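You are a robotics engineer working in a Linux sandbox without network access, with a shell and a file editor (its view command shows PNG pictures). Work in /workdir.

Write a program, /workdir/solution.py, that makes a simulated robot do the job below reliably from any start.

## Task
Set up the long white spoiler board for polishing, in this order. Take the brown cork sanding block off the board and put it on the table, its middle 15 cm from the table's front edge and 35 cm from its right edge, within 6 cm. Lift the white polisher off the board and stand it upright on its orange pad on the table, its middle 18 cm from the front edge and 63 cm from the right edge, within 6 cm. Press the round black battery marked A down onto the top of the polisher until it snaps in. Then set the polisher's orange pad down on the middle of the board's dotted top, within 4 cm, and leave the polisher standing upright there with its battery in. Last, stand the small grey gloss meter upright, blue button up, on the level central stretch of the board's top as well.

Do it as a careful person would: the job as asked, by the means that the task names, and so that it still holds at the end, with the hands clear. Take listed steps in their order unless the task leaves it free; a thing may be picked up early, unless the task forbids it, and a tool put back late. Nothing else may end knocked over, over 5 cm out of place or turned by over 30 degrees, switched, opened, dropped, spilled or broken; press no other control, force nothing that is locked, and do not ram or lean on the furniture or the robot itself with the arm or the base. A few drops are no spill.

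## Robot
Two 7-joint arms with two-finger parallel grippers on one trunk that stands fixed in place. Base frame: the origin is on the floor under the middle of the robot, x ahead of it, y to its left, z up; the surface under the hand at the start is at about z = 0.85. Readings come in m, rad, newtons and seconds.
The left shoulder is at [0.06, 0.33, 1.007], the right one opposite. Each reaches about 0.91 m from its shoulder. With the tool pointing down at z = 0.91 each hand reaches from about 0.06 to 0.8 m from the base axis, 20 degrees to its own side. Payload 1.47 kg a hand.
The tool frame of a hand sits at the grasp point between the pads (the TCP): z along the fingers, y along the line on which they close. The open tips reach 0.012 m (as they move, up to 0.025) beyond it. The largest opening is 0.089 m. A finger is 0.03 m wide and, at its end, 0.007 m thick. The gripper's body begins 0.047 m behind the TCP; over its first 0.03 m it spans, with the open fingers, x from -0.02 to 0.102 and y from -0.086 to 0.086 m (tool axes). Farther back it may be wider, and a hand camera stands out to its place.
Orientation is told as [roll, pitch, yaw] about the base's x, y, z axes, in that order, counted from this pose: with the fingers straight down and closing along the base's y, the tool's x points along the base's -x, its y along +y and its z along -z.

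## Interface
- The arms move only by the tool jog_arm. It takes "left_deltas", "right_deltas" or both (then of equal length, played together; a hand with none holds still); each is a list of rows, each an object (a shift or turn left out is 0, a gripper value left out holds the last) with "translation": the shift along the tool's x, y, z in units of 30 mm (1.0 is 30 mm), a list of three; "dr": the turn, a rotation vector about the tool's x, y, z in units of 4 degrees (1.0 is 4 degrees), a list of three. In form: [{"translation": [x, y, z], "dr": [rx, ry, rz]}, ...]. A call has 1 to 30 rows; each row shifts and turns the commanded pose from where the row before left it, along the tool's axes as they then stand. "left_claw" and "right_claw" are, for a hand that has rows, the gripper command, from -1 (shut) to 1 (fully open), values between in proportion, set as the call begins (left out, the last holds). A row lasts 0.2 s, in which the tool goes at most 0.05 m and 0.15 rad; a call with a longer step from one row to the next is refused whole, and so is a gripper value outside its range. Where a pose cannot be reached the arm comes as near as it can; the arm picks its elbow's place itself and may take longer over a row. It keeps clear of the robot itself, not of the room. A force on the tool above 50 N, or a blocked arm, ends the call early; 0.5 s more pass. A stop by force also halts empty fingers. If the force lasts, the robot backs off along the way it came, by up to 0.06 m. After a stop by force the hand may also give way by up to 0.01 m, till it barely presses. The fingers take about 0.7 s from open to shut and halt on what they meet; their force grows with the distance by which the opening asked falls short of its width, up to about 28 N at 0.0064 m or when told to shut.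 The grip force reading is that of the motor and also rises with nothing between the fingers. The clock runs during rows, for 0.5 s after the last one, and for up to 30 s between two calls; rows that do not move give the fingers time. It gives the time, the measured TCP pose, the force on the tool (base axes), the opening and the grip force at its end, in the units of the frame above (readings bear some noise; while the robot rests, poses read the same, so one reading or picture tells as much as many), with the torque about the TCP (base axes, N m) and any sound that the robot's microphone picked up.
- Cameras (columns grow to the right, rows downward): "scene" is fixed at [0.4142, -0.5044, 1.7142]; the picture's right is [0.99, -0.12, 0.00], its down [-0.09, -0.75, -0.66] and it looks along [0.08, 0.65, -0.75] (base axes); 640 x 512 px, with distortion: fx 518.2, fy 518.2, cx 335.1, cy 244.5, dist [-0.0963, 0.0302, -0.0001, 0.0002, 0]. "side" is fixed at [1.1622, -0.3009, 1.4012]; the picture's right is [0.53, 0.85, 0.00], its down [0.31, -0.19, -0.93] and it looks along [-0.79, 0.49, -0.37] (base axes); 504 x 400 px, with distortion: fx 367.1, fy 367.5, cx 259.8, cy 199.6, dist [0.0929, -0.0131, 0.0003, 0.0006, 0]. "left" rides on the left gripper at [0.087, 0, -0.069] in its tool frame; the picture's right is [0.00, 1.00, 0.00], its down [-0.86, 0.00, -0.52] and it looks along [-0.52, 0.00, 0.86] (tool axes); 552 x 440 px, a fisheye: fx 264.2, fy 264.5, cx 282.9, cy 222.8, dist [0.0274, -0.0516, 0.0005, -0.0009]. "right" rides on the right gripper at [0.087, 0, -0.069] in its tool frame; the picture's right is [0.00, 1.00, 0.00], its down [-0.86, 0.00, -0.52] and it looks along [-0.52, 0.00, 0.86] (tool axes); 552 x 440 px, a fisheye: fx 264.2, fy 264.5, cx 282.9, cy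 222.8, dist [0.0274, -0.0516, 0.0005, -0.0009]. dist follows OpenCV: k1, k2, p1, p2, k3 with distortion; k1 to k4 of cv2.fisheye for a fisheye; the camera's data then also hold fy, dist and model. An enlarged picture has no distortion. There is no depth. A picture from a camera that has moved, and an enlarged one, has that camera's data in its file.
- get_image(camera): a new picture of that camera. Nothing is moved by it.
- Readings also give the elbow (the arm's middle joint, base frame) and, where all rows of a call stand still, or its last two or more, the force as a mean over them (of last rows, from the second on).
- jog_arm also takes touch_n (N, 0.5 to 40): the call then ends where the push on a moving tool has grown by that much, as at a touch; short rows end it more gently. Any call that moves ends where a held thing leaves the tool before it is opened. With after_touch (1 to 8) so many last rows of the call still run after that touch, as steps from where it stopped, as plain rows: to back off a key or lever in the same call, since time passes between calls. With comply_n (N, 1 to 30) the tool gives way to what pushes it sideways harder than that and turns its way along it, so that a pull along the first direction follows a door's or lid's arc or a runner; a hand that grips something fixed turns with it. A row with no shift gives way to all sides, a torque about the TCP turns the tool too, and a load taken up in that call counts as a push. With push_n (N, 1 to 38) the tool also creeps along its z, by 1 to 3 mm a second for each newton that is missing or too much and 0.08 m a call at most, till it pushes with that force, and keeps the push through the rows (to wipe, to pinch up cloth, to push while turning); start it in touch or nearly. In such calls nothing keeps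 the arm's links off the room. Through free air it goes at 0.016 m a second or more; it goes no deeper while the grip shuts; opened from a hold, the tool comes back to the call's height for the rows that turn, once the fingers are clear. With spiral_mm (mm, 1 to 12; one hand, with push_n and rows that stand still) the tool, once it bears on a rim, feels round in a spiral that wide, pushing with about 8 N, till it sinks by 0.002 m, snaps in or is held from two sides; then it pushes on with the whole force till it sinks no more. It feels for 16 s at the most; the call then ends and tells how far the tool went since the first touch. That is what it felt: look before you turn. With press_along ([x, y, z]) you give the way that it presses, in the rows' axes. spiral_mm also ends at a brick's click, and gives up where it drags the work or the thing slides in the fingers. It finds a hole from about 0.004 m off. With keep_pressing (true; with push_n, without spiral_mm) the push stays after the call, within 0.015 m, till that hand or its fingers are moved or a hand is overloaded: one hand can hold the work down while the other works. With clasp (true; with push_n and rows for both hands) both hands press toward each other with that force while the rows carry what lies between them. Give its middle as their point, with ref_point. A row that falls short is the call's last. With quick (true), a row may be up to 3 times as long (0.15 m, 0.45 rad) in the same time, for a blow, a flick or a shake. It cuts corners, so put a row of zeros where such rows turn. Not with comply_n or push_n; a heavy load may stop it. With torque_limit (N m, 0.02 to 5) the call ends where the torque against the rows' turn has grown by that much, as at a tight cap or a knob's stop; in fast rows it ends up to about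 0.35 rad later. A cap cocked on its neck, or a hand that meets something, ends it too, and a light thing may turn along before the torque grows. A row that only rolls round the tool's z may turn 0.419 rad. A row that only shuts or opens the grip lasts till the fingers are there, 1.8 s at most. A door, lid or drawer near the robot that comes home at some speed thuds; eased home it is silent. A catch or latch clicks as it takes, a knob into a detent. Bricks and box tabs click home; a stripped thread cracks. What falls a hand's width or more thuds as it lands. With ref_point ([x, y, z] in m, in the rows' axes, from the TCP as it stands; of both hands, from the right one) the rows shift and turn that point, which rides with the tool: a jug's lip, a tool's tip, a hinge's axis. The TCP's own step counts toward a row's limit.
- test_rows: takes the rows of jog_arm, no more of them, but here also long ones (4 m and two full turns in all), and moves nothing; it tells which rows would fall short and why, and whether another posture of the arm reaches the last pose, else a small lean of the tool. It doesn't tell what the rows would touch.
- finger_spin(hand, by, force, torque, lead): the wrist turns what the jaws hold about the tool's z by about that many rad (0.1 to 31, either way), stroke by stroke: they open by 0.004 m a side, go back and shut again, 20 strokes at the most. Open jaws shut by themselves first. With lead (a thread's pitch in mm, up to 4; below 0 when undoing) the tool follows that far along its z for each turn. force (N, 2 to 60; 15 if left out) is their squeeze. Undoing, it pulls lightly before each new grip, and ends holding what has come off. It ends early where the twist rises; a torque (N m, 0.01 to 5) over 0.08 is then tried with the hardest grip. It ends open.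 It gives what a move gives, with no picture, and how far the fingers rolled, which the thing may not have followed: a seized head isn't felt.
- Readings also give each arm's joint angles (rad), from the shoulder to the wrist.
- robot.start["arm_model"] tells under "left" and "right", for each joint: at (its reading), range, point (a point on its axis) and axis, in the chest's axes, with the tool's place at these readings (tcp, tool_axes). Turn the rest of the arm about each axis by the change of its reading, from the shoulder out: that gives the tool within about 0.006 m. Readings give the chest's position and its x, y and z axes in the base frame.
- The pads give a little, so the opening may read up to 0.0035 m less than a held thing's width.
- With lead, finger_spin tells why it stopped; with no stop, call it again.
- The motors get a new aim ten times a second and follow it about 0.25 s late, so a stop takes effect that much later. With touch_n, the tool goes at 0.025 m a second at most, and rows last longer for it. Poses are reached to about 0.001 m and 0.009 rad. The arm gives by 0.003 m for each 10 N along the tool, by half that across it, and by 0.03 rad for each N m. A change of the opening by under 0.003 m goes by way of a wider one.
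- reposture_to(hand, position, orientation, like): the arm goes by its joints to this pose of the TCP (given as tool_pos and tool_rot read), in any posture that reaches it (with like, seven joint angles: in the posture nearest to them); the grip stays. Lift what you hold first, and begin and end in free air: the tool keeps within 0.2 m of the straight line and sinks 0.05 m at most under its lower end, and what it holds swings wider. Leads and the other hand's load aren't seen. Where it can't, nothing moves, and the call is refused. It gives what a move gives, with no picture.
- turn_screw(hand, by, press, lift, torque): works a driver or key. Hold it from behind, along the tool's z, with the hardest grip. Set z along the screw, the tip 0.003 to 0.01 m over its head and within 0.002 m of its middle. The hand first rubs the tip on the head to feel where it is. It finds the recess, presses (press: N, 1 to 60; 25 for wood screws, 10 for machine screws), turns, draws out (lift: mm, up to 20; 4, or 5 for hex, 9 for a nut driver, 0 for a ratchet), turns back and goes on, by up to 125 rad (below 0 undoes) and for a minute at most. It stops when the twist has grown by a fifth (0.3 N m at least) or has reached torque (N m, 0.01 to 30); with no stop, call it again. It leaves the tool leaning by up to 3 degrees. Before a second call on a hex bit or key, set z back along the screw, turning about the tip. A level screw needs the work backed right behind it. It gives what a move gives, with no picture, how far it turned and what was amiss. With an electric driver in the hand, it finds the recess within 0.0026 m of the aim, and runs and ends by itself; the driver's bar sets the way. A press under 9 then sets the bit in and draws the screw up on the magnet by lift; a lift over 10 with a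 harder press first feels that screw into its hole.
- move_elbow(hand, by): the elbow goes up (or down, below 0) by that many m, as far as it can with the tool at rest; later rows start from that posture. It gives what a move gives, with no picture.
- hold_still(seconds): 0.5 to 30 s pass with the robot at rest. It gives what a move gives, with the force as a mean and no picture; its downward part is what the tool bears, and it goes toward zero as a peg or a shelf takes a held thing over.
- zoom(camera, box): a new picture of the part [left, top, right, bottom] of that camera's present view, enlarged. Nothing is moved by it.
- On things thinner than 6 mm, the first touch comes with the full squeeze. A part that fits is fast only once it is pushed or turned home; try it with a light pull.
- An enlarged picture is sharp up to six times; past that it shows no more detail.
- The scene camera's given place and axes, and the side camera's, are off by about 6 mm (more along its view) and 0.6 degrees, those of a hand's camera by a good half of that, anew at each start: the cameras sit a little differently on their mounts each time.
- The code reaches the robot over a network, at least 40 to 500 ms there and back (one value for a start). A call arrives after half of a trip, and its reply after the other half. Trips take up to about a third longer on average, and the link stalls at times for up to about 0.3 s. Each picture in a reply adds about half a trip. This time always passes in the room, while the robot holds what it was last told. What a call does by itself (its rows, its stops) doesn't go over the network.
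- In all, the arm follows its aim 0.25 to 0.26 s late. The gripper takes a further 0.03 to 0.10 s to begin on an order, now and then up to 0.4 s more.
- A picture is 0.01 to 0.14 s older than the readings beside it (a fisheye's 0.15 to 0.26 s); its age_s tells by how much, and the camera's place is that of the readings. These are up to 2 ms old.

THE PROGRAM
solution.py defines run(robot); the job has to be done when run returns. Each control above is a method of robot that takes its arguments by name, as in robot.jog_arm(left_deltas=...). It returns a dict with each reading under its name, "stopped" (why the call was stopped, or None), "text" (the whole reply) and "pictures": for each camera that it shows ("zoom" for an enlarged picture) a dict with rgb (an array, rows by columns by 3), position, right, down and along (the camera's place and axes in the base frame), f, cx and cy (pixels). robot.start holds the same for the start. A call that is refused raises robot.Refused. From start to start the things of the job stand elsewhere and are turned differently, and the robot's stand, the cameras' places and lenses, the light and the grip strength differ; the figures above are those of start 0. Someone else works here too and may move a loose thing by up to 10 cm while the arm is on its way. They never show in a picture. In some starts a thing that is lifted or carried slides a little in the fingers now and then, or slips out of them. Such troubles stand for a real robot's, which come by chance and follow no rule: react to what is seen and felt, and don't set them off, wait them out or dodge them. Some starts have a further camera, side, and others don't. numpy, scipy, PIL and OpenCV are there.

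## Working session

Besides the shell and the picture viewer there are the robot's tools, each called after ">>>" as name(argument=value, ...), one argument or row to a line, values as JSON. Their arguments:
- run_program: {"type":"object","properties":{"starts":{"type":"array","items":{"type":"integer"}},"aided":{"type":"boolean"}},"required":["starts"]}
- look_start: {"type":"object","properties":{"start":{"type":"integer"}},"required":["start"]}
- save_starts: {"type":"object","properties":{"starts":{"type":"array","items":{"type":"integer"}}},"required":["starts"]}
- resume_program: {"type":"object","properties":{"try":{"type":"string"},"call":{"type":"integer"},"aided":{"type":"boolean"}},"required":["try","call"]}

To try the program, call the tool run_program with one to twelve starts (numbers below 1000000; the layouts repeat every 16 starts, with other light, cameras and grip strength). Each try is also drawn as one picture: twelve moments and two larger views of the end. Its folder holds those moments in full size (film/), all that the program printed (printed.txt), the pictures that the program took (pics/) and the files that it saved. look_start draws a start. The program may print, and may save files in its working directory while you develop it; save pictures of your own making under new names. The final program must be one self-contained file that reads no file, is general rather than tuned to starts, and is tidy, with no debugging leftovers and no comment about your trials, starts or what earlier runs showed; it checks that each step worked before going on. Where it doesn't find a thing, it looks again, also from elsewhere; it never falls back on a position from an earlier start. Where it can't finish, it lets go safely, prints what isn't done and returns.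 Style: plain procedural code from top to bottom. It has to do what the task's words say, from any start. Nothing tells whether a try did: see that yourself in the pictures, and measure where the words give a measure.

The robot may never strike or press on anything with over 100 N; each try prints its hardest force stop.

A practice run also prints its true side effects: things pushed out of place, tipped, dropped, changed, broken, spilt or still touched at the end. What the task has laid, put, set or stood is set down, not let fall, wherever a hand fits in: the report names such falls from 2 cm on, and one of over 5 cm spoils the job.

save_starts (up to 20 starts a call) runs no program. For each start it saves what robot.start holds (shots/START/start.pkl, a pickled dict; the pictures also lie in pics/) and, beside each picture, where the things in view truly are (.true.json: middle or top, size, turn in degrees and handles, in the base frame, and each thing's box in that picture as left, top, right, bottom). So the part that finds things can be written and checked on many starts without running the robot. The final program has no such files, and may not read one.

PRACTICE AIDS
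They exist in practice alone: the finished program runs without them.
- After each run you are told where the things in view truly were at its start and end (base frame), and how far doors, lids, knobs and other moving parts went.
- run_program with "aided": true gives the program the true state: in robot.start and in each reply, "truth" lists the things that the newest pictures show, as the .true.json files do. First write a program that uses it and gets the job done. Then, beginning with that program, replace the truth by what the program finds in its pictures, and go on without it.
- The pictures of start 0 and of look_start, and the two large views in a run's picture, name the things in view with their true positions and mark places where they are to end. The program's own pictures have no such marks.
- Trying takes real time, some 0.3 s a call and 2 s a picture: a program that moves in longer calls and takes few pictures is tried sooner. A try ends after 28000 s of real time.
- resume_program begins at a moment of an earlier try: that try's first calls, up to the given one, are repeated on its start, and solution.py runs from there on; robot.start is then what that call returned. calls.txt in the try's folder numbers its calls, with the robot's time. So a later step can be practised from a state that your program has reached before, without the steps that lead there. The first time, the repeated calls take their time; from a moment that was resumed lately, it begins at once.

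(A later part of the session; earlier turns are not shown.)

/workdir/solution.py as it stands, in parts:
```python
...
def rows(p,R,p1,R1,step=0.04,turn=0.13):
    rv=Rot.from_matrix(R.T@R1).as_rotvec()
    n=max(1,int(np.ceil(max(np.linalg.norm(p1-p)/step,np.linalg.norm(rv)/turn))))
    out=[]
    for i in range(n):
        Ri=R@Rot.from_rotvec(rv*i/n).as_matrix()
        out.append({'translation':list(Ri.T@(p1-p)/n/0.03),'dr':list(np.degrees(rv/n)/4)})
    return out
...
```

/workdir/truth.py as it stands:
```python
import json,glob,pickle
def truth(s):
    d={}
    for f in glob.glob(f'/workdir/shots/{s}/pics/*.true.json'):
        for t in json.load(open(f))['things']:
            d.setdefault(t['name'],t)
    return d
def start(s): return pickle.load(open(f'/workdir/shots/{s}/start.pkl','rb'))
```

View /workdir/pics/a.png

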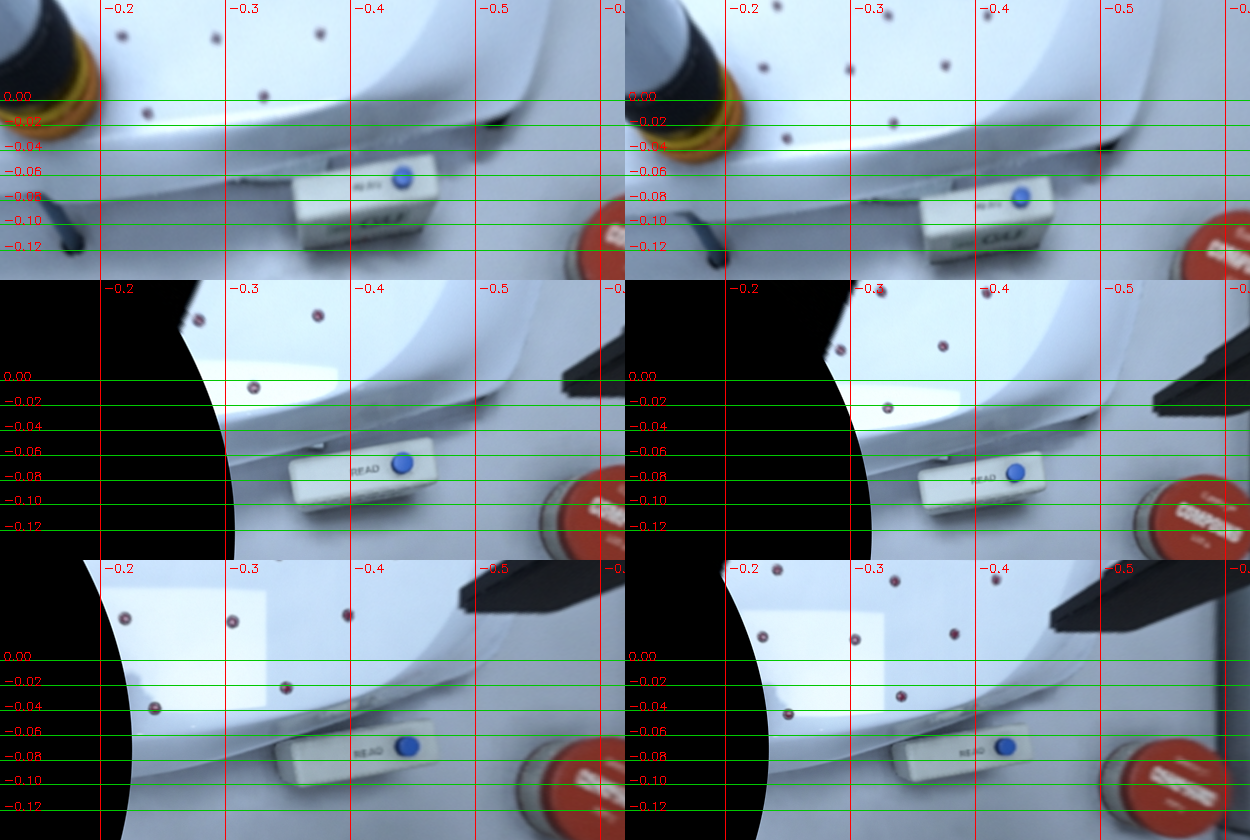

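```bash
mkdir -p /workdir/src; cd /workdir; cat > src/a_head.py <<'E'
"""Set up the spoiler board for polishing.

A pose is [x, y, z, roll, pitch, yaw] as the robot reads it. A thing is a dict with the middle of its
foot ("at"), its "yaw" and its "size". All that is known of the room is kept in one dict, w.
"""
import itertools

import cv2
import numpy as np
from scipy.optimize import least_squares, minimize
from scipy.spatial.transform import Rotation

TABLE_Z = 0.85
BOARD_HEIGHT = 0.11
SIZES = {"block": (0.11, 0.062, 0.03), "meter": (0.116, 0.038, 0.066),
         "battery": (0.075, 0.075, 0.031), "polisher": (0.078, 0.078, 0.202)}
GRIP_WIDTHS = {"block": 0.062, "meter": 0.038, "battery": 0.075, "polisher": 0.07}
FULL_OPENING = 0.089
SPIGOT = 0.007
TOOL_DOWN = np.diag([-1.0, 1.0, -1.0])
UP = np.array([0.0, 0.0, 1.0])
SIDE = {"left": 1, "right": -1}
OTHER = {"left": "right", "right": "left"}


class Unfinished(Exception):
    """A step cannot be completed."""


E
cat > src/b_plan.py <<'E'
# ---------------------------------------------------------------- geometry and the arms

def wrap(angle, period=2 * np.pi):
    return (angle + period / 2) % period - period / 2


def heading(yaw):
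    return np.array([np.cos(yaw), np.sin(yaw), 0.0])


def yawed(yaw):
    return Rotation.from_euler("z", yaw).as_matrix()


def axes_of(pose):
    """The tool's axes, as columns, for one pose or many."""
    return Rotation.from_euler("xyz", np.asarray(pose)[..., 3:]).as_matrix() @ TOOL_DOWN


def shifted(pose, by):
    return np.concatenate([pose[..., :3] + by, pose[..., 3:]], axis=-1)


def backed_off(pose, by):
    return shifted(pose, -by * axes_of(pose)[..., 2])


def pose_of(w, hand):
    return np.array([*w["now"][hand + "_tool_pos"], *w["now"][hand + "_tool_rot"]])


def joints_of(w, hand):
    return np.array(w["now"][hand + "_joint angles"])


def arm_chain(w, hand, joints):
    """Tool places, tool axes, joint points and joint axes for rows of joint angles."""
    model = w["arms"][hand]
    turn = np.tile(np.array(w["now"]["chest axes"]).T, (len(joints), 1, 1))
    origin = np.tile(w["now"]["chest position"], (len(joints), 1))
    points, axes = [], []
    for i in range(7):
        point, axis = np.array(model["point"][i]), np.array(model["axis"][i])
        points.append(origin + turn @ point)
        axes.append(turn @ axis)
        turn = turn @ Rotation.from_rotvec(np.outer(joints[:, i] - model["at"][i], axis)).as_matrix()
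        origin = points[-1] - turn @ point
    return (origin + turn @ np.array(model["tcp"]), turn @ np.array(model["tool_axes"]).T,
            np.stack(points, 1), np.stack(axes, 1))


def tip_reach(opening):
    """How far the fingertips stand beyond the TCP."""
    return 0.025 - 0.0635 + np.sqrt(0.0635 ** 2 - (max(opening - 0.012, 0) / 2) ** 2)


def hand_balls(opening):
    """The hand as balls [x, y, z, radius] in the tool's axes."""
    tip, half = tip_reach(opening), opening / 2
    knuckle = np.interp(opening, [0, 0.044, 0.089], [0.052, 0.072, 0.086]) - 0.008
    balls = [[0.093, 0, -0.079, 0.02], [0.062, 0, -0.103, 0.01], [-0.044, 0, -0.097, 0.028],
             [0, 0, -0.068, 0.021], [0, 0, -0.19, 0.042], [0, 0, -0.24, 0.048]]
    for s in (1, -1):
        balls += [[x, s * (half + 0.004), tip - 0.004, 0.004] for x in (-0.011, 0.011)]
        balls += [[x, s * (half + 0.006), tip - 0.02, 0.006] for x in (-0.009, 0.009)]
        balls += [[0, s * (half + 0.007), tip - 0.043, 0.009], [0, s * knuckle, tip - 0.072, 0.01],
                  [0, s * (half + 0.007 + knuckle) / 2, tip - 0.057, 0.009], [0, s * 0.031, -0.068, 0.021],
                  [0, s * 0.024, -0.1, 0.03], [0, s * 0.014, -0.14, 0.038]]
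    return np.array(balls)


def arm_balls(points):
    """The forearm and elbow as balls in the base frame."""
    share = np.linspace(0, 1, 5)[:, None]
    middles = points[:, None, 3] * (1 - share) + points[:, None, 5] * share
    return np.concatenate([middles, np.full(middles.shape[:2] + (1,), 0.065)], axis=2)


def body_balls(w, hand, joints, tool_balls):
    place, turn, points, _ = arm_chain(w, hand, joints)
    middles = place[:, None] + tool_balls[:, :3] @ turn.transpose(0, 2, 1)
    radii = np.broadcast_to(tool_balls[:, 3:], middles.shape[:2] + (1,))
    return np.concatenate([np.concatenate([middles, radii], axis=2), arm_balls(points)], axis=1)


def outline_points(thing, count=24):
    """Points round a thing's foot and round its top."""
    length, width, height = thing["size"]
    if length == width:
        angles = np.arange(count) * 2 * np.pi / count
        ring = np.c_[np.cos(angles), np.sin(angles)] * width / 2
    else:
        ring = np.array([[x * length / 2, y * width / 2] for x in (-1, 0, 1) for y in (-1, 1)])
    local = np.array([[x, y, z] for z in (0, height) for x, y in ring])
    return thing["at"] + local @ yawed(thing["yaw"]).T


def load_balls(thing, grasp):
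    """A thing that is gripped at this pose, as balls in the tool's axes."""
    local = (outline_points(thing, 8) - grasp[:3]) @ axes_of(grasp)
    local = np.vstack([local, (local[:len(local) // 2] + local[len(local) // 2:]) / 2])
    return np.c_[local, np.zeros(len(local))]


def gap_to_thing(thing, points):
    length, width, height = thing["size"]
    local = (points - thing["at"] - UP * height / 2) @ yawed(thing["yaw"])
    if length == width:
        over = np.stack([np.hypot(local[..., 0], local[..., 1]) - width / 2,
                         np.abs(local[..., 2]) - height / 2], axis=-1)
    else:
        over = np.abs(local) - np.array(thing["size"]) / 2
    return np.linalg.norm(np.maximum(over, 0), axis=-1) + np.minimum(over.max(axis=-1), 0)


def gap_to_board(w, points):
    """The board bows back and droops toward its ends, and its front face slopes."""
    local = (points - w["board"]["at"]) @ yawed(w["board"]["yaw"])
    deep, along = local[..., 0], np.abs(local[..., 1])
    above = local[..., 2] + np.interp(along, [0.38, 0.45, 0.55], [0, 0.015, 0.06])
    lip = np.interp(along, [0.1, 0.2, 0.3, 0.4, 0.6], [-0.105, -0.092, -0.07, -0.04, 0.02])
    before = 0.9 * (lip + 0.4 * np.clip(above + 0.045, 0, 0.045) - deep)
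    over = np.stack([above, before, along - 0.58], axis=-1)
    return np.linalg.norm(np.maximum(over, 0), axis=-1) + np.minimum(over.max(axis=-1), 0)


def gap_to_room(w, points, without=()):
    """Distance from points to the table, the screen at its right edge, the board and the things."""
    if "board" not in w:
        return points[..., 2] - TABLE_Z - 0.25
    local = (points - w["table"]["at"]) @ yawed(w["table"]["yaw"])
    gaps = [local[..., 2], np.maximum(local[..., 1], 0.2 - local[..., 0]), gap_to_board(w, points)]
    gaps += [gap_to_thing(thing, points) for name, thing in w["things"].items() if name not in without]
    return np.min(gaps, axis=0)


def simulate(w, hand, joints, routes, tool_balls, without=(), steps=14):
    """Follow routes (route, waypoint, pose) as the arm would, by the least change of its joints.

    Gives, for each route and step, the joints, the margin left to the joints' ends (below zero
    where the pose is missed) and the least gap to the room and to the other arm.
    """
    limits = np.array(w["arms"][hand]["range"])
    limits[3] = [0.42, 3.0]
    other = body_balls(w, OTHER[hand], joints_of(w, OTHER[hand])[None], hand_balls(FULL_OPENING))[0]
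    other = other[other[:, 3] > 0.015]
    q = np.array(np.broadcast_to(joints, (len(routes), 7)))
    trail, margins, gaps = [], [], []
    for leg, share in itertools.product(range(routes.shape[1] - 1), np.arange(1, steps + 1) / steps):
        aim = routes[:, leg] * (1 - share) + routes[:, leg + 1] * share
        aim_axes = axes_of(aim)
        for _ in range(3):
            place, turn, points, axes = arm_chain(w, hand, q)
            twist = Rotation.from_matrix(aim_axes @ turn.transpose(0, 2, 1)).as_rotvec()
            error = np.c_[aim[:, :3] - place, twist]
            jacobian = np.concatenate([np.cross(axes, place[:, None] - points), axes], axis=2)
            square = jacobian.transpose(0, 2, 1) @ jacobian + 1e-4 * np.eye(6)
            q = q + np.clip((jacobian @ np.linalg.solve(square, error[..., None]))[..., 0], -0.4, 0.4)
        margin = np.minimum(q - limits[:, 0], limits[:, 1] - q).min(axis=1)
        margin = np.minimum(margin, 3 * (points[:, 3, 2] - points[:, 0, 2] - 0.08))
        margins.append(np.where(np.linalg.norm(error, axis=1) < 0.004, margin, -1))
        balls = body_balls(w, hand, q, tool_balls)
        apart = np.linalg.norm(balls[:, :, None, :3] - other[:, :3], axis=3) - other[:, 3] - 0.04
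        gap = np.minimum(gap_to_room(w, balls[..., :3], without), apart.min(axis=2))
        gaps.append((gap - balls[..., 3]).min(axis=1))
        trail.append(q)
    return np.stack(trail, 1), np.stack(margins, 1), np.stack(gaps, 1)


def both_ways_round(start, goals):
    """Each goal twice: with its yaw reached the short way round, then the long way."""
    short, long = goals.copy(), goals.copy()
    short[:, 5] = start[5] + wrap(goals[:, 5] - start[5])
    long[:, 5] = short[:, 5] - 2 * np.pi * np.where(short[:, 5] > start[5], 1, -1)
    return np.vstack([short, long])


def rank_poses(w, hand, start, joints, poses, costs, way_in, tool_balls, without=(), least_gap=0.002):
    """Those of the poses that the arm can work at, best first, each as (cost, pose, joints).

    way_in(poses) gives the waypoints that the hand passes at the place.
    """
    poses, costs = both_ways_round(start, np.array(poses)), np.tile(costs, 2)
    local = np.stack(way_in(poses), axis=1)
    balls = hand_balls(0)[:1]
    travel = np.stack([np.broadcast_to(start, poses.shape), local[:, 0]], axis=1)
    arrival = simulate(w, hand, joints, travel, balls, steps=12)[0][:, -1]
    trail, margins, gaps = simulate(w, hand, arrival, local, tool_balls, without, steps=5)
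    margin, gap = margins.min(axis=1), gaps.min(axis=1)
    costs = costs + 4 * np.maximum(0.45 - margin, 0) + 150 * np.maximum(least_gap + 0.012 - gap, 0)
    costs += 0.05 * np.abs(poses[:, 5] - start[5])
    return [(costs[i], poses[i], trail[i, -1]) for i in np.argsort(costs) if margin[i] > 0.1 and gap[i] > least_gap]


def plan_route(w, hand, goal, tool_balls, loaded):
    """The best of many routes to the goal by way of two waypoints, or None. A load is kept level."""
    start, joints = pose_of(w, hand), joints_of(w, hand)
    goal = both_ways_round(start, goal[None])[np.argmin(np.abs(both_ways_round(start, goal[None])[:, 5] - goal[5]))]
    ends = np.array([[start, start], [goal, goal]])
    end_gap = min((gap_to_room(w, end[0, :3] + tool_balls[:, :3] @ axes_of(end[0]).T) - tool_balls[:, 3]).min()
                  for end in ends)
    random = np.random.default_rng(0)
    for count, spread in ((60, 0.6), (300, 1.3)):
        share = np.sort(random.uniform(-0.3, 1.3, (count, 2, 1)).clip(0, 1), axis=1)
        vias = start + share * (goal - start)
        scale = spread * random.uniform(0, 1, (count, 1, 1)) * min(1, 0.3 + 4 * np.linalg.norm(goal - start))
        vias += scale * random.normal(0, 1, (count, 2, 6)) * [0.1, 0.1, 0.03, 0, 0.0 if loaded else 0.3, 0.5]
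        vias[:, :, 2] += scale[:, 0] * random.uniform(0, 0.25, (count, 1))
        vias[:, :, 2] = np.where(random.uniform(size=(count, 1)) < 0.5, vias[:, :, 2].max(axis=1, keepdims=True),
                                 vias[:, :, 2])
        vias[:, :, 4] = vias[:, :, 4].clip(-1.4, 1.4)
        vias[0] = start + np.array([[1 / 3], [2 / 3]]) * (goal - start)
        routes = np.concatenate([np.tile(start, (count, 1, 1)), vias, np.tile(goal, (count, 1, 1))], axis=1)
        trail, margins, gaps = simulate(w, hand, joints, routes, tool_balls)
        legs = np.diff(routes, axis=1)
        costs = np.linalg.norm(legs[..., :3], axis=2).sum(axis=1) + 0.1 * np.abs(legs[..., 3:]).sum(axis=(1, 2))
        costs += 12 * np.maximum(0.045 - gaps, 0).mean(axis=1) + 10 * np.maximum(0.03 - gaps.min(axis=1), 0)
        costs += 2 * np.maximum(0.3 - margins.min(axis=1), 0) + 0.5 * np.abs(np.diff(trail, axis=1)).max(axis=(1, 2))
        start_margin = simulate(w, hand, joints, ends[:1], tool_balls, steps=1)[1].min()
        safe = gaps.min(axis=1) > min(0.02, end_gap - 0.003)
        safe &= margins.min(axis=1) > min(0.08, start_margin - 0.02)
        if safe.any():
            return routes[np.argmin(np.where(safe, costs, np.inf)), 1:]
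    return None


E
cat > src/c_move.py <<'E'
# ---------------------------------------------------------------- moving

def rows_through(start, waypoints, step):
    """Rows for jog_arm that lead through the waypoints, setting out and arriving gently."""
    poses = np.vstack([start, waypoints])
    poses[1:, 5] += 2 * np.pi * np.round((start[5] - poses[0, 5]) / (2 * np.pi))
    legs = np.diff(poses, axis=0)
    effort = np.maximum(np.linalg.norm(legs[:, :3], axis=1) / step,
                        np.abs(legs[:, 3:]).sum(axis=1) / min(0.13, 4 * step + 0.01))
    marks = np.r_[0, np.cumsum(effort + 1e-9)]
    speeds = np.ones(int(marks[-1]) + 1)
    if step > 0.006:
        speeds = np.r_[0.3, 0.7, speeds[2:], 0.7, 0.3] if len(speeds) > 2 else np.r_[speeds, 1.0]
    stations = np.r_[0, np.cumsum(speeds)] / speeds.sum() * marks[-1]
    path = np.stack([np.interp(stations, marks, column) for column in poses.T], axis=1)
    turns = axes_of(path)
    return [{"translation": (turn.T @ shift / 0.03).tolist(),
             "dr": (Rotation.from_matrix(turn.T @ after).as_rotvec(degrees=True) / 4).tolist()}
            for turn, after, shift in zip(turns, turns[1:], np.diff(path[:, :3], axis=0))]


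def jog(w, hand, rows, **options):
    """Run rows; gives the reason if they were stopped."""
    for first in range(0, len(rows), 30):
        w["now"] = w["robot"].jog_arm(**{hand + "_deltas": rows[first:first + 30]}, **options)
        if w["now"]["stopped"]:
            return w["now"]["stopped"]
    return None


def slide_to(w, hand, goal, step=0.015, **options):
    """A short straight move."""
    start = pose_of(w, hand)
    return jog(w, hand, rows_through(start, both_ways_round(start, goal[None])[:1], step), **options)


def settle_at(w, hand, goal):
    """Take out what a move has left of the way to the goal."""
    for _ in range(2):
        if np.linalg.norm(pose_of(w, hand)[:3] - goal[:3]) > 0.0008:
            slide_to(w, hand, goal)


def set_opening(w, hand, opening):
    jog(w, hand, [{}, {}], **{hand + "_claw": float(np.clip(2 * opening / FULL_OPENING - 1, -1, 1))})
    jog(w, hand, [{}, {}, {}])


def opening_of(w, hand):
    return w["now"][hand + "_grip_width"]


def travel(w, hand, goal, load=None):
    """Go to the goal through free air; tells whether the hand got there."""
    balls = hand_balls(opening_of(w, hand))
    if load is not None:
        balls = np.vstack([balls, load])
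    route = plan_route(w, hand, goal, balls, load is not None)
    if route is None:
        return False
    stopped = jog(w, hand, rows_through(pose_of(w, hand), route, 0.04 if load is None else 0.022))
    return not stopped and np.linalg.norm(pose_of(w, hand)[:3] - goal[:3]) < 0.012


def travel_to_any(w, hand, poses, costs, least_gap=0.02):
    """Bring the empty hand to the cheapest of these poses that it can get to."""
    ranked = rank_poses(w, hand, pose_of(w, hand), joints_of(w, hand), poses, costs, lambda p: [p, p],
                        hand_balls(opening_of(w, hand)), least_gap=least_gap)
    return any(travel(w, hand, pose) for _, pose, _ in ranked[:5])


def park(w, hand):
    """Bring an empty hand out of the way, in front of its shoulder."""
    poses = [[0.3, SIDE[hand] * 0.42, 1.25, 0, 0, SIDE[hand] * yaw] for yaw in (1.0, 2.0, 3.0, 4.0)]
    if np.linalg.norm(pose_of(w, hand)[:3] - poses[0][:3]) > 0.03 and not travel_to_any(w, hand, poses, np.zeros(4)):
        raise Unfinished("the " + hand + " arm finds no way back")


E
cat > src/e_job.py <<'E'
# ---------------------------------------------------------------- picking up and setting down

def grasps_for(name, thing):
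    """Candidate grasp poses with their costs, and the opening to come with."""
    width, (x, y, z) = GRIP_WIDTHS[name], thing["at"]
    poses, costs = [], []
    if name == "polisher":
        for turn in np.radians(np.arange(-20, 21, 5)):
            yaw = thing["yaw"] + turn
            poses.append([*(thing["at"] + UP * 0.118 - 0.002 * heading(yaw)), 0, np.radians(-75), yaw])
            costs.append(2 * abs(turn))
        return poses, costs, FULL_OPENING
    if name == "battery":
        for yaw in np.radians(np.arange(0, 360, 30)):
            poses.append([x, y, z + SPIGOT + 0.005 + tip_reach(width), 0, 0, yaw])
            costs.append(0)
        return poses, costs, FULL_OPENING
    tips = (0.006,) if name == "block" else (0.036, 0.05)
    for flip, pitch, roll, along, tip in itertools.product(
            (0, np.pi), np.radians([0, -15, 15, -30, 30, -42, 42]), np.radians([0, -10, 10]), (0, -0.02, 0.02), tips):
        yaw = thing["yaw"] + flip
        height = tip + tip_reach(width) * np.cos(pitch) + 0.015 * abs(np.sin(pitch)) + width / 2 * abs(np.sin(roll))
        place = thing["at"] + UP * height + (along + 0.01 * np.sin(pitch)) * heading(yaw)
        poses.append([*place, roll, pitch, yaw])
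        costs.append(0.8 * abs(pitch) + 6 * abs(roll) + 40 * abs(along) + 60 * (tip - tips[0]))
    return poses, costs, FULL_OPENING if name == "block" else 0.056


def way_to_grasp(name):
    """The waypoints of a grasp: from in front of the thing, to the grasp, and up with it."""
    if name == "polisher":
        return lambda p: [shifted(backed_off(p, 0.075), 0.01 * UP), p, shifted(p, 0.03 * UP)]
    return lambda p: [shifted(backed_off(p, 0.04), 0.035 * UP), backed_off(p, 0.03), p, shifted(p, 0.03 * UP)]


def way_to_release(name):
    """The waypoints of setting a thing down: from above, down, and away without it."""
    return lambda p: way_to_grasp(name)(p)[::-1]


def release_pose(thing, grasp, spot):
    """Where the hand must be for the gripped thing to stand at the spot. The thing lines up with the pads."""
    turn = spot["yaw"] - thing["yaw"]
    offset = yawed(turn) @ (grasp[:3] - thing["at"])
    return np.array([*(spot["at"] + offset), 0, grasp[4], grasp[5] + turn])


def rank_releases(w, hand, name, thing, grasp, joints, spots, opening):
    """Releases at those of the spots (each with its cost) that have room for the thing and the hand."""
    poses, costs = [], []
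    others = [other for key, other in w["things"].items() if key != name]
    for spot in spots:
        points = outline_points({**thing, **spot})
        gap = min([gap_to_thing(other, points).min() for other in others] + [0.05])
        if gap > 0.012:
            poses.append(release_pose(thing, grasp, spot))
            costs.append(spot["cost"] + 30 * (0.05 - gap))
    if not poses:
        return []
    return rank_poses(w, hand, grasp, joints, poses, costs, way_to_release(name), hand_balls(opening), (name,))


def plan_grasp(w, hand, name, spots):
    """The best grasp that also lets the hand set the thing down at one of the spots."""
    thing = w["things"][name]
    poses, costs, opening = grasps_for(name, thing)
    ranked = rank_poses(w, hand, pose_of(w, hand), joints_of(w, hand), poses, costs, way_to_grasp(name),
                        hand_balls(opening))
    best, tried = None, set()
    for cost, grasp, joints in ranked:
        kind = (round(grasp[4], 2), round(grasp[5], 2))
        if kind in tried or (best and cost > best[0]):
            continue
        tried.add(kind)
        releases = rank_releases(w, hand, name, thing, grasp, joints, spots, opening)
        if releases and (best is None or cost + releases[0][0] < best[0]):
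            best = (cost + releases[0][0], grasp)
    print("plan", name, len(ranked), best and (round(best[0], 2), best[1].round(3)))
    return (best[1] if best else None), opening


def is_holding(w, hand, name):
    return abs(opening_of(w, hand) - GRIP_WIDTHS[name]) < 0.009 and w["now"][hand + "_gripper_force"] > 5


def withdraw(w, hand, name, opening):
    """Open the fingers and draw them clear of the thing."""
    set_opening(w, hand, opening)
    for pose in way_to_release(name)(pose_of(w, hand))[2:]:
        slide_to(w, hand, pose, 0.012)


def pick_up(w, hand, name, spots):
    """Grip the thing and lift it. Gives the hold, or None where the thing got away; False if there is no grasp."""
    seen = w["things"][name]
    grasp, opening = plan_grasp(w, hand, name, spots)
    if grasp is None:
        return False
    set_opening(w, hand, opening)
    if not travel(w, hand, way_to_grasp(name)(grasp)[0]):
        print("no travel")
        return None
    thing = look_closely(w, hand, name)
    if thing is None or np.linalg.norm(thing["at"] - seen["at"]) > 0.012:
        return None
    turn = wrap(thing["yaw"] - seen["yaw"], np.pi)
    if abs(turn) > 0.15:
        return None
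    roll, grasp = grasp[3], release_pose(seen, grasp, {"at": thing["at"], "yaw": seen["yaw"] + turn})
    grasp[3] = roll
    way = way_to_grasp(name)(grasp)
    settle_at(w, hand, way[0])
    for pose in way[1:-1]:
        if slide_to(w, hand, pose, 0.004, touch_n=6):
            print("touched", w["now"]["stopped"])
            slide_to(w, hand, way[0], 0.012)
            return None
    settle_at(w, hand, grasp)
    grasp = pose_of(w, hand)
    set_opening(w, hand, 0)
    print("grip", name, opening_of(w, hand), w["now"][hand + "_gripper_force"], w["now"][hand + "_contact_force"])
    if is_holding(w, hand, name):
        stopped = slide_to(w, hand, shifted(grasp, 0.03 * UP), 0.006)
        jog(w, hand, [{}] * 3)
        print("lift", stopped, opening_of(w, hand), w["now"][hand + "_mean force"], w["now"][hand + "_wrist_torque"])
    if not is_holding(w, hand, name):
        withdraw(w, hand, name, opening)
        return None
    del w["things"][name]
    return {"name": name, "thing": thing, "grasp": grasp, "opening": opening}


def carry(w, hand, hold, spots):
    """Bring the held thing over one of the spots. Gives the pose to release at, or None."""
    name = hold["name"]
    start = np.r_[hold["grasp"][:5], pose_of(w, hand)[5]]
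    ranked = rank_releases(w, hand, name, hold["thing"], hold["grasp"], joints_of(w, hand), spots, hold["opening"])
    for _, release, _ in ranked[:6]:
        ok = travel(w, hand, shifted(release, 0.03 * UP), load_balls(hold["thing"], hold["grasp"]))
        print("carry", ok, release.round(3), w["now"]["stopped"], opening_of(w, hand), joints_of(w, hand))
        if not is_holding(w, hand, name):
            return None
        if ok:
            return release
    return None


def set_down(w, hand, hold, release):
    """Lower the thing till it stands, let go and draw back."""
    name = hold["name"]
    touched = slide_to(w, hand, shifted(release, -0.012 * UP), 0.0015, touch_n=4)
    print("down", touched, (pose_of(w, hand) - release).round(4), w["now"][hand + "_contact_force"])
    turn = pose_of(w, hand)[5] - hold["grasp"][5]
    at = pose_of(w, hand)[:3] - yawed(turn) @ (hold["grasp"][:3] - hold["thing"]["at"])
    w["things"][name] = {**hold["thing"], "at": at, "yaw": hold["thing"]["yaw"] + turn}
    withdraw(w, hand, name, hold["opening"])


def move_thing(w, hand, name, spots):
    for _ in range(4):
        find(w, name)
        hold = pick_up(w, hand, name, spots)
        if hold:
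            release = carry(w, hand, hold, spots)
            if release is None:
                print("LOST", w["now"]["text"])
                raise Unfinished("carry")
            set_down(w, hand, hold, release)
            find(w, name)
            return True
        if hold is False:
            return False
    raise Unfinished("pick")


def spots_round(frame, middle, radius, yaws):
    """Spots within a radius of a middle that is given in the table's or the board's frame."""
    offsets = [np.zeros(3)] + [r * heading(a) for r in (radius / 2, radius) for a in np.arange(8) * np.pi / 4]
    return [{"at": frame["at"] + yawed(frame["yaw"]) @ (np.array([*middle, 0]) + offset), "yaw": frame["yaw"] + yaw,
             "cost": 40 * np.linalg.norm(offset)} for offset in offsets for yaw in np.radians(yaws)]


def run(robot):
    w = {"robot": robot, "now": robot.start, "arms": robot.start["arm_model"], "things": {}}
    survey(w)
    park(w, "right")
    move_thing(w, "left", "block", spots_round(w["table"], (0.15, 0.35), 0.035, range(0, 360, 45)))
    move_thing(w, "left", "polisher", spots_round(w["table"], (0.18, 0.63), 0.035, range(-75, 1, 15)))

    pol = w["things"]["polisher"]
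    spots = [{"at": pol["at"] + UP * (0.202 - SPIGOT), "yaw": yaw, "cost": 0} for yaw in np.radians(range(0, 360, 30))]
    find(w, "battery")
    del w["things"]["polisher"]
    w["things"]["polisher"] = {**pol, "size": (0.078, 0.078, 0.17)}
    for _ in range(3):
        hold = pick_up(w, "left", "battery", spots)
        if hold: break
    w["things"]["polisher"] = {**pol, "size": (0.078, 0.078, 0.18)}
    release = carry(w, "left", hold, spots)
    w["things"]["polisher"] = pol
    settle_at(w, "left", shifted(release, 0.015 * UP))
    robot.get_image(camera="left")
    t = slide_to(w, "left", shifted(release, -0.01 * UP), 0.001, touch_n=3)
    print("touch", t, (pose_of(w, "left") - release).round(4), w["now"]["text"])
    jog(w, "left", [{}] * 10, push_n=30, spiral_mm=5)
    print("spiral", (pose_of(w, "left") - release).round(4), w["now"]["text"])
    withdraw(w, "left", "battery", FULL_OPENING)
    print([t for t in robot.get_image(camera="left")["truth"] if "batt" in t["name"] or "rotary" in t["name"]])
    pol["size"] = (0.078, 0.078, 0.226)

    move_thing(w, "left", "polisher", spots_round(w["board"], (0, 0), 0.01, range(-45, 31, 15)))
    park(w, "left")
    spots = [{"at": w["board"]["at"] + [x, y, 0], "yaw": np.radians(yaw + flip), "cost": 20 * abs(x) + 10 * abs(abs(y) - 0.17) + abs(90 - yaw) / 40}
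             for x in (0, -0.012) for y in (-0.15, -0.17, -0.19) for yaw in (90, 70, 50) for flip in (0, 180)]
    if not move_thing(w, "right", "meter", spots):
        move_thing(w, "right", "meter", spots_round(w["table"], (0.25, 0.42), 0.1, range(0, 360, 45)))
        move_thing(w, "right", "meter", spots)
    park(w, "right")
E
cat > src/d_truth.py <<'E'
NAMES = {"block": "sanding block", "meter": "gloss meter", "battery": "battery pack", "polisher": "rotary polisher"}
def from_truth(w, truth, names):
    T = {t["name"]: t for t in truth}
    for n in names:
        if NAMES[n] in T:
            t = T[NAMES[n]]
            at = np.array([*t["centre"][:2], t["foot_top_z"][0]]); yaw = np.radians(t["yaw"])
            if n == "polisher":
                at += yawed(yaw) @ np.array([0.0078, 0.0006, -0.031]); yaw = wrap(yaw + np.radians(109))
            old = w["things"].get(n)
            if old is None or np.linalg.norm(old["at"] - at) > 0.003: print("truth", n, at.round(4), t["yaw"], t["tilt"])
            w["things"][n] = {"at": at, "yaw": yaw, "size": old["size"] if old else SIZES[n]}
def survey(w):
    T = {t["name"]: t for t in w["now"]["truth"]}
    b = np.array(T["spoiler top"]["top"])
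    w["board"] = {"at": b, "yaw": 0.0}
    w["table"] = {"at": b - [0.445, 0.74, 0.11], "yaw": 0.0}
    from_truth(w, w["now"]["truth"], NAMES)
    if "battery" not in w["things"]: w["things"]["battery"] = {"at": b + [-0.285, 0.08, -0.11], "yaw": 0.0, "size": SIZES["battery"]}
def find(w, name):
    pass
def look_closely(w, hand, name):
    w["now"] = w["robot"].hold_still(seconds=0.5)
    from_truth(w, w["robot"].get_image(camera=hand)["truth"], [name])
    return w["things"][name]
def find(w, name):
    from_truth(w, w["robot"].get_image(camera="right" if name == "meter" else "left")["truth"], [name])
E
cat src/a_head.py src/b_plan.py src/c_move.py src/d_truth.py src/e_job.py > solution.py
cat > fake.py <<'E'
"""Kinematic stand-in for the robot (no physics), for planning checks."""
import numpy as np, json, sys, time, importlib
from scipy.spatial.transform import Rotation as Rot
from truth import truth, start
import solution as S
class Fake:
    class Refused(Exception): pass
    def __init__(s,n):
        s.start=start(n); s.T=truth(n); s.start['truth']=list(s.T.values()); s.now=dict(s.start)
        s.w={'arms':s.start['arm_model'],'now':s.start}; s.held={}; s.calls=0; s.rows=0; s.minm=9
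        if 'battery pack' not in s.T:
            b=s.T['spoiler top']['top']; s.T['battery pack']={'name':'battery pack','centre':[b[0]-.285,b[1]+.08,.865],'yaw':-90,'tilt':0,'foot_top_z':[.85,.881]}
    def reply(s):
        r=dict(s.now); r['stopped']=None; r['text']=''; r['truth']=list(s.T.values())
        for h in('left','right'): r[h+'_mean force']=[0,0,0]
        return r
    def get_image(s,camera): return s.reply()
    def hold_still(s,seconds): return s.reply()
    def jog_arm(s,**k):
        s.calls+=1
        for h in('left','right'):
            if h+'_deltas' not in k: continue
            pose=np.r_[s.now[h+'_tool_pos'],s.now[h+'_tool_rot']]; p=pose[:3].copy(); R=S.axes_of(pose); q=np.array([s.now[h+'_joint angles']])
            p0,R0=p.copy(),R.copy()
            if h+'_claw' in k:
                o=(k[h+'_claw']+1)/2*0.089; s.now[h+'_gripper_force']=0; s.held.pop(h,None)
                if o<0.001:
                    n=min(S.NAMES,key=lambda n:np.linalg.norm(np.array(s.T[S.NAMES[n]]['centre'])-p)); o=S.GRIP_WIDTHS[n]; s.held[h]=S.NAMES[n]; s.now[h+'_gripper_force']=25
                s.now[h+'_grip_width']=o
            for row in k[h+'_deltas']:
                s.rows+=1
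                t=np.array(row.get('translation',[0,0,0]))*.03; r=np.radians(np.array(row.get('dr',[0,0,0]))*4)
                assert np.linalg.norm(t)<=.05 and np.linalg.norm(r)<=.15,(t,r)
                if 'touch_n' in k and h in s.held and min(abs(s.T[s.held[h]]['foot_top_z'][0]+p[2]-p0[2]-z) for z in(.85,.96,1.045))<0.001: break
                p=p+R@t; R=R@Rot.from_rotvec(r).as_matrix()
                for _ in range(4):
                    pl,tu,P,A=S.arm_chain(s.w,h,q); e=np.r_[p-pl[0],Rot.from_matrix(R@tu[0].T).as_rotvec()]
                    J=np.c_[np.cross(A[0],pl[0]-P[0]),A[0]]; q=q+J@np.linalg.solve(J.T@J+1e-4*np.eye(6),e)
                L=np.array(s.w['arms'][h]['range']); s.minm=min(s.minm,np.minimum(q-L[:,0],L[:,1]-q).min())
            s.now[h+'_tool_pos']=list(p); s.now[h+'_tool_rot']=list(Rot.from_matrix(R@S.TOOL_DOWN).as_euler('xyz')); s.now[h+'_joint angles']=list(q[0].round(3))
            if h in s.held:
                t=s.T[s.held[h]]; c=p+R@R0.T@(np.array(t['centre'])-p0); dz=c[2]-t['centre'][2]
                t['centre']=list(c); t['foot_top_z']=[z+dz for z in t['foot_top_z']]; t['yaw']+=np.degrees(Rot.from_matrix(R@R0.T).as_euler('xyz')[2])
        return s.reply()
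if __name__=='__main__':
    np.set_printoptions(precision=3,suppress=True,linewidth=160)
    for n in map(int,sys.argv[1:]):
        f=Fake(n); t=time.time(); print('==== start',n)
        try: S.run(f)
        except S.Unfinished as e: print('UNFINISHED',e)
        print('calls',f.calls,'rows',f.rows,'cpu %.1f'%(time.time()-t),'min margin %.2f'%f.minm)
E
OMP_NUM_THREADS=1 python3 fake.py 0 2>&1 | cut -c1-200 | grep -v "^truth\|^grip\|^lift\|^down\|^\[{"
```

```text
==== start 0
plan block 73 (np.float64(0.45), array([0.663, 0.262, 0.989, 0.   , 0.262, 2.286]))
carry True [ 0.408 -0.198  0.879  0.     0.262  2.356] None 0.062 [ 1.407  0.466 -0.471  1.728  0.22   0.745  0.079]
plan polisher 11 (np.float64(2.34), array([ 0.675,  0.005,  1.078,  0.   , -1.309, -0.297]))
carry False [ 0.452  0.094  0.968  0.    -1.309  4.887] None 0.07 [ 1.083  0.309 -0.705  1.665 -2.419  0.073 -0.503]
carry True [ 0.438  0.08   0.968  0.    -1.309 -0.087] None 0.07 [ 1.293 -0.425 -0.418  2.738 -2.026  0.97  -0.82 ]
plan battery 13 (np.float64(1.65), array([0.42 , 0.27 , 0.879, 0.   , 0.   , 0.524]))
carry True [0.44  0.08  1.062 0.    0.    0.524] None 0.075 [ 1.859 -0.217 -1.144  1.766 -0.198  1.469 -1.873]
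touch None [0.    0.    0.012 0.    0.    0.   ] 
spiral [0.    0.    0.012 0.    0.    0.   ] 
plan polisher 6 (np.float64(1.92), array([ 0.438,  0.079,  0.956,  0.   , -1.309,  0.262]))
carry True [ 0.703  0.189  1.078  0.    -1.309  0.262] None 0.07 [ 1.41   0.293 -1.234  1.912 -1.693  0.344 -1.035]
plan meter 243 (np.float64(2.25), array([ 0.47 , -0.034,  0.914,  0.   ,  0.524, -0.314]))
carry True [ 0.703  0.015  1.024  0.     0.524 -1.92 ] None 0.038 [ 0.636  0.716 -0.476  0.978  0.762  1.231 -1.07 ]
calls 79 rows 663 cpu 23.6 min margin 0.25
```

>>> run_program(
  starts=[0],
  aided=true,
)

```text
start 0: the program ran to its end; ended at 252 s after 112 calls; force stops 0; side effects: none; picture: runs/005_start0/film.png
truly, at the start (base frame, m): sanding block middle [0.665, 0.26, 0.975], turned -49.0 degrees; front table strip top [0.39, 0.43, 0.85], turned -90.0 degrees; rotary polisher middle [0.68, 0.011, 1.077], turned -121.0 degrees; spoiler top top [0.705, 0.19, 0.96], turned -90.0 degrees; gloss meter middle [0.465, -0.032, 0.883], turned -18.0 degrees; read button middle [0.492, -0.041, 0.919], slid to -0.0 (shut 0.0, open 0.003); battery pack middle [0.42, 0.27, 0.865], turned -90.0 degrees; polisher switch middle [0.71, -0.016, 1.078], slid to -0.0 (shut 0.0, open 0.01); speed dial middle [0.715, 0.009, 1.078], turned to 50.0 degrees (shut 0.0, open 100.0)
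truly, at the end (base frame, m): sanding block middle [0.41, -0.2, 0.865], turned -45.0 degrees; front table strip top [0.39, 0.43, 0.85], turned -90.0 degrees; rotary polisher middle [0.705, 0.196, 1.076], turned -107.0 degrees; spoiler top top [0.705, 0.19, 0.96], turned -90.0 degrees; gloss meter middle [0.703, 0.022, 0.993], turned -111.0 degrees
truly, parts that move: read button slides from 0 (shut) to 3 (open) mm: -0 at the start, -0 to -0 on the way, -0 at the end; polisher switch slides from 0 (shut) to 10 (open) mm: -0 at the start, -0 to -0 on the way, -0 at the end; speed dial turns from 0 (shut) to 100 (open) degrees: 50 at the start, 50 to 50 on the way, 50 at the end; yellow backing plate turns from 0 (shut) to 360 (open) degrees: 0 at the start, -0.5 to 0.7 on the way, 0.5 at the end
.4459, 0.0782, 1.0679]
left_tool_rot: [0.012, -0.002, 0.513]
left_contact_force: [-0.6, 0.6, 5.9]
left_mean force: [0.14, 0.29, 12.91]
left_wrist_torque: [0.11, 0.11, 0.0]
left_grip_width: 0.0741
left_gripper_force: 27.5
left_joint angles: [1.876, -0.169, -1.197, 1.808, -0.166, 1.408, -1.916]
left_elbow: [0.1156, 0.3453, 1.299]
right_tool_pos: [0.2985, -0.4206, 1.2501]
right_tool_rot: [0.0, 0.002, -0.998]
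right_contact_force: [-0.9, -0.5, -0.1]
right_mean force: [-0.05, 0.1, -0.1]
right_wrist_torque: [0.0, -0.03, 0.0]
right_grip_width: 0.0888
right_gripper_force: 0.1
right_joint angles: [0.374, -0.599, -0.361, 1.669, -0.223, 2.033, -2.175]
right_elbow: [-0.0484, -0.3891, 1.2788]
left joints allow a turn about the tool's z of: [1.745, -5.061]
the left tool went since the first touch: [0.0027, -0.0012, -0.0076]
chest position: [-0.0002, -0.0, 1.0069]
chest axes: [[1.0, 0.0, 0.0001], [0.0, 1.0, 0.0], [-0.0001, 0.0, 1.0]]
heard: snap
stopped in row 10 (left hand): it sank and bears again, or is held from two sides; the commanded pose is now the measured one
[{'name': 'rotary polisher', 'centre': [0.447, 0.087, 0.966], 'size': [0.092, 0.077, 0.17], 'yaw': -108.0, 'tilt': 1, 'foot_top_z': [0.88, 1.053]}, {'name': 'battery pack', 'centre': [0.446, 0.082, 1.062], 'size': [0.075, 0.075, 0.031], 'yaw': -88.0, 'tilt': 1, 'foot_top_z': [1.045, 1.078]}]
plan polisher 6 (np.float64(1.81), array([ 0.443,  0.079,  0.967,  0.   , -1.309,  0.279]))
grip polisher 0.0708 27.4 [0.6, 0.5, 0.8]
lift None 0.0708 [-0.14, -0.01, -11.53] [-0.01, 0.04, 0.02]
carry True [ 0.703  0.19   1.078  0.    -1.309  0.283] None 0.0708 [ 1.344  0.241 -1.129  1.92  -1.691  0.419 -1.068]
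down stopped in row 24 (left hand): the force on the tool changed by as much as was asked; the commanded pose now lies on the row's line, as far along as the tool got [ 0.0015 -0.0002  0.0003  0.003  -0.002  -0.0015] [-0.9, -0.9, -8.6]
truth polisher [0.7033 0.1884 0.96  ] -107.0 1
plan meter 243 (np.float64(2.25), array([ 0.47 , -0.034,  0.914,  0.   ,  0.524, -0.314]))
grip meter 0.0381 28.1 [-1.4, 0.4, 0.0]
lift None 0.0381 [0.14, -0.25, -3.2] [0.01, -0.02, 0.02]
carry True [ 0.703  0.016  1.024  0.     0.525 -1.92 ] None 0.0381 [ 0.623  0.721 -0.461  0.969  0.756  1.234 -1.068]
down stopped in row 23 (right hand): the force on the tool changed by as much as was asked; the commanded pose now lies on the row's line, as far along as the tool got [-0.0019  0.0012  0.0001  0.002  -0.001  -0.0073] [0.1, -0.5, -1.0]
```

```bash
cd /workdir; grep -v "^right_\|^chest\|^left_[jegt]" runs/005_start0/printed.txt | cut -c1-260 | head -40
```

```text
truth block [0.665 0.26  0.96 ] -49.0 0
truth meter [ 0.465 -0.032  0.85 ] -18.0 0
truth battery [0.42 0.27 0.85] -90.0 0
truth polisher [0.6765 0.004  0.96  ] -121.0 0
plan block 73 (np.float64(0.45), array([0.663, 0.262, 0.989, 0.   , 0.262, 2.286]))
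grip block 0.0619 28.1 [-0.2, 0.2, 0.1]
lift None 0.0619 [0.1, -0.02, -0.83] [0.0, 0.03, -0.01]
carry True [ 0.408 -0.199  0.88   0.     0.267  2.354] None 0.0619 [ 1.381  0.457 -0.438  1.731  0.202  0.737  0.084]
down stopped in row 23 (left hand): the force on the tool changed by as much as was asked; the commanded pose now lies on the row's line, as far along as the tool got [ 0.      0.0007 -0.0001  0.004  -0.002  -0.0028] [0.3, 0.9, -0.1]
plan polisher 11 (np.float64(2.46), array([ 0.674,  0.004,  1.078,  0.   , -1.309, -0.035]))
grip polisher 0.0705 27.6 [-0.1, 0.3, -1.5]
lift None 0.0705 [-0.03, 0.06, -10.13] [-0.01, 0.01, 0.02]
carry True [ 0.438  0.079  0.968  0.    -1.311  0.178] None 0.0705 [ 1.347 -0.244 -0.309  2.602 -1.677  1.197 -0.81 ]
down stopped in row 24 (left hand): the force on the tool changed by as much as was asked; the commanded pose now lies on the row's line, as far along as the tool got [ 0.0008  0.0003  0.0001 -0.012   0.      0.0136] [-0.1, -0.2, -7.4]
plan battery 13 (np.float64(1.63), array([0.42 , 0.27 , 0.879, 0.   , 0.   , 0.524]))
grip battery 0.0744 28.0 [0.1, -0.9, 0.0]
lift None 0.0744 [0.15, 0.04, -1.82] [0.01, -0.01, -0.02]
carry True [ 0.443  0.08   1.074  0.    -0.003  0.523] None 0.0744 [ 1.895 -0.202 -1.18   1.716 -0.192  1.503 -1.885]
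touch stopped in row 15 (left hand): the force on the tool changed by as much as was asked; the commanded pose now lies on the row's line, as far along as the tool got [-0.0004 -0.0002  0.0029  0.002  -0.002  -0.001 ] t: 138.9
left_contact_force: [-0.2, -0.2, -0.4]
left_wrist_torque: [0.0, 0.04, 0.02]
left joints allow a turn about the tool's z of: [1.92, -5.061]
stopped in row 15 (left hand): the force on the tool changed by as much as was asked; the commanded pose now lies on the row's line, as far along as the tool got
spiral [ 0.0026 -0.0016 -0.0061  0.012   0.001  -0.01  ] t: 143.5
left_contact_force: [-0.6, 0.6, 5.9]
left_mean force: [0.14, 0.29, 12.91]
left_wrist_torque: [0.11, 0.11, 0.0]
left joints allow a turn about the tool's z of: [1.745, -5.061]
the left tool went since the first touch: [0.0027, -0.0012, -0.0076]
heard: snap
stopped in row 10 (left hand): it sank and bears again, or is held from two sides; the commanded pose is now the measured one
[{'name': 'rotary polisher', 'centre': [0.447, 0.087, 0.966], 'size': [0.092, 0.077, 0.17], 'yaw': -108.0, 'tilt': 1, 'foot_top_z': [0.88, 1.053]}, {'name': 'battery pack', 'centre': [0.446, 0.082, 1.062], 'size': [0.075, 0.075, 0.031], 'yaw': -88.0, 'tilt': 1
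plan polisher 6 (np.float64(1.81), array([ 0.443,  0.079,  0.967,  0.   , -1.309,  0.279]))
grip polisher 0.0708 27.4 [0.6, 0.5, 0.8]
lift None 0.0708 [-0.14, -0.01, -11.53] [-0.01, 0.04, 0.02]
carry True [ 0.703  0.19   1.078  0.    -1.309  0.283] None 0.0708 [ 1.344  0.241 -1.129  1.92  -1.691  0.419 -1.068]
down stopped in row 24 (left hand): the force on the tool changed by as much as was asked; the commanded pose now lies on the row's line, as far along as the tool got [ 0.0015 -0.0002  0.0003  0.003  -0.002  -0.0015] [-0.9, -0.9, -8.6]
truth polisher [0.7033 0.1884 0.96  ] -107.0 1
plan meter 243 (np.float64(2.25), array([ 0.47 , -0.034,  0.914,  0.   ,  0.524, -0.314]))
grip meter 0.0381 28.1 [-1.4, 0.4, 0.0]
```

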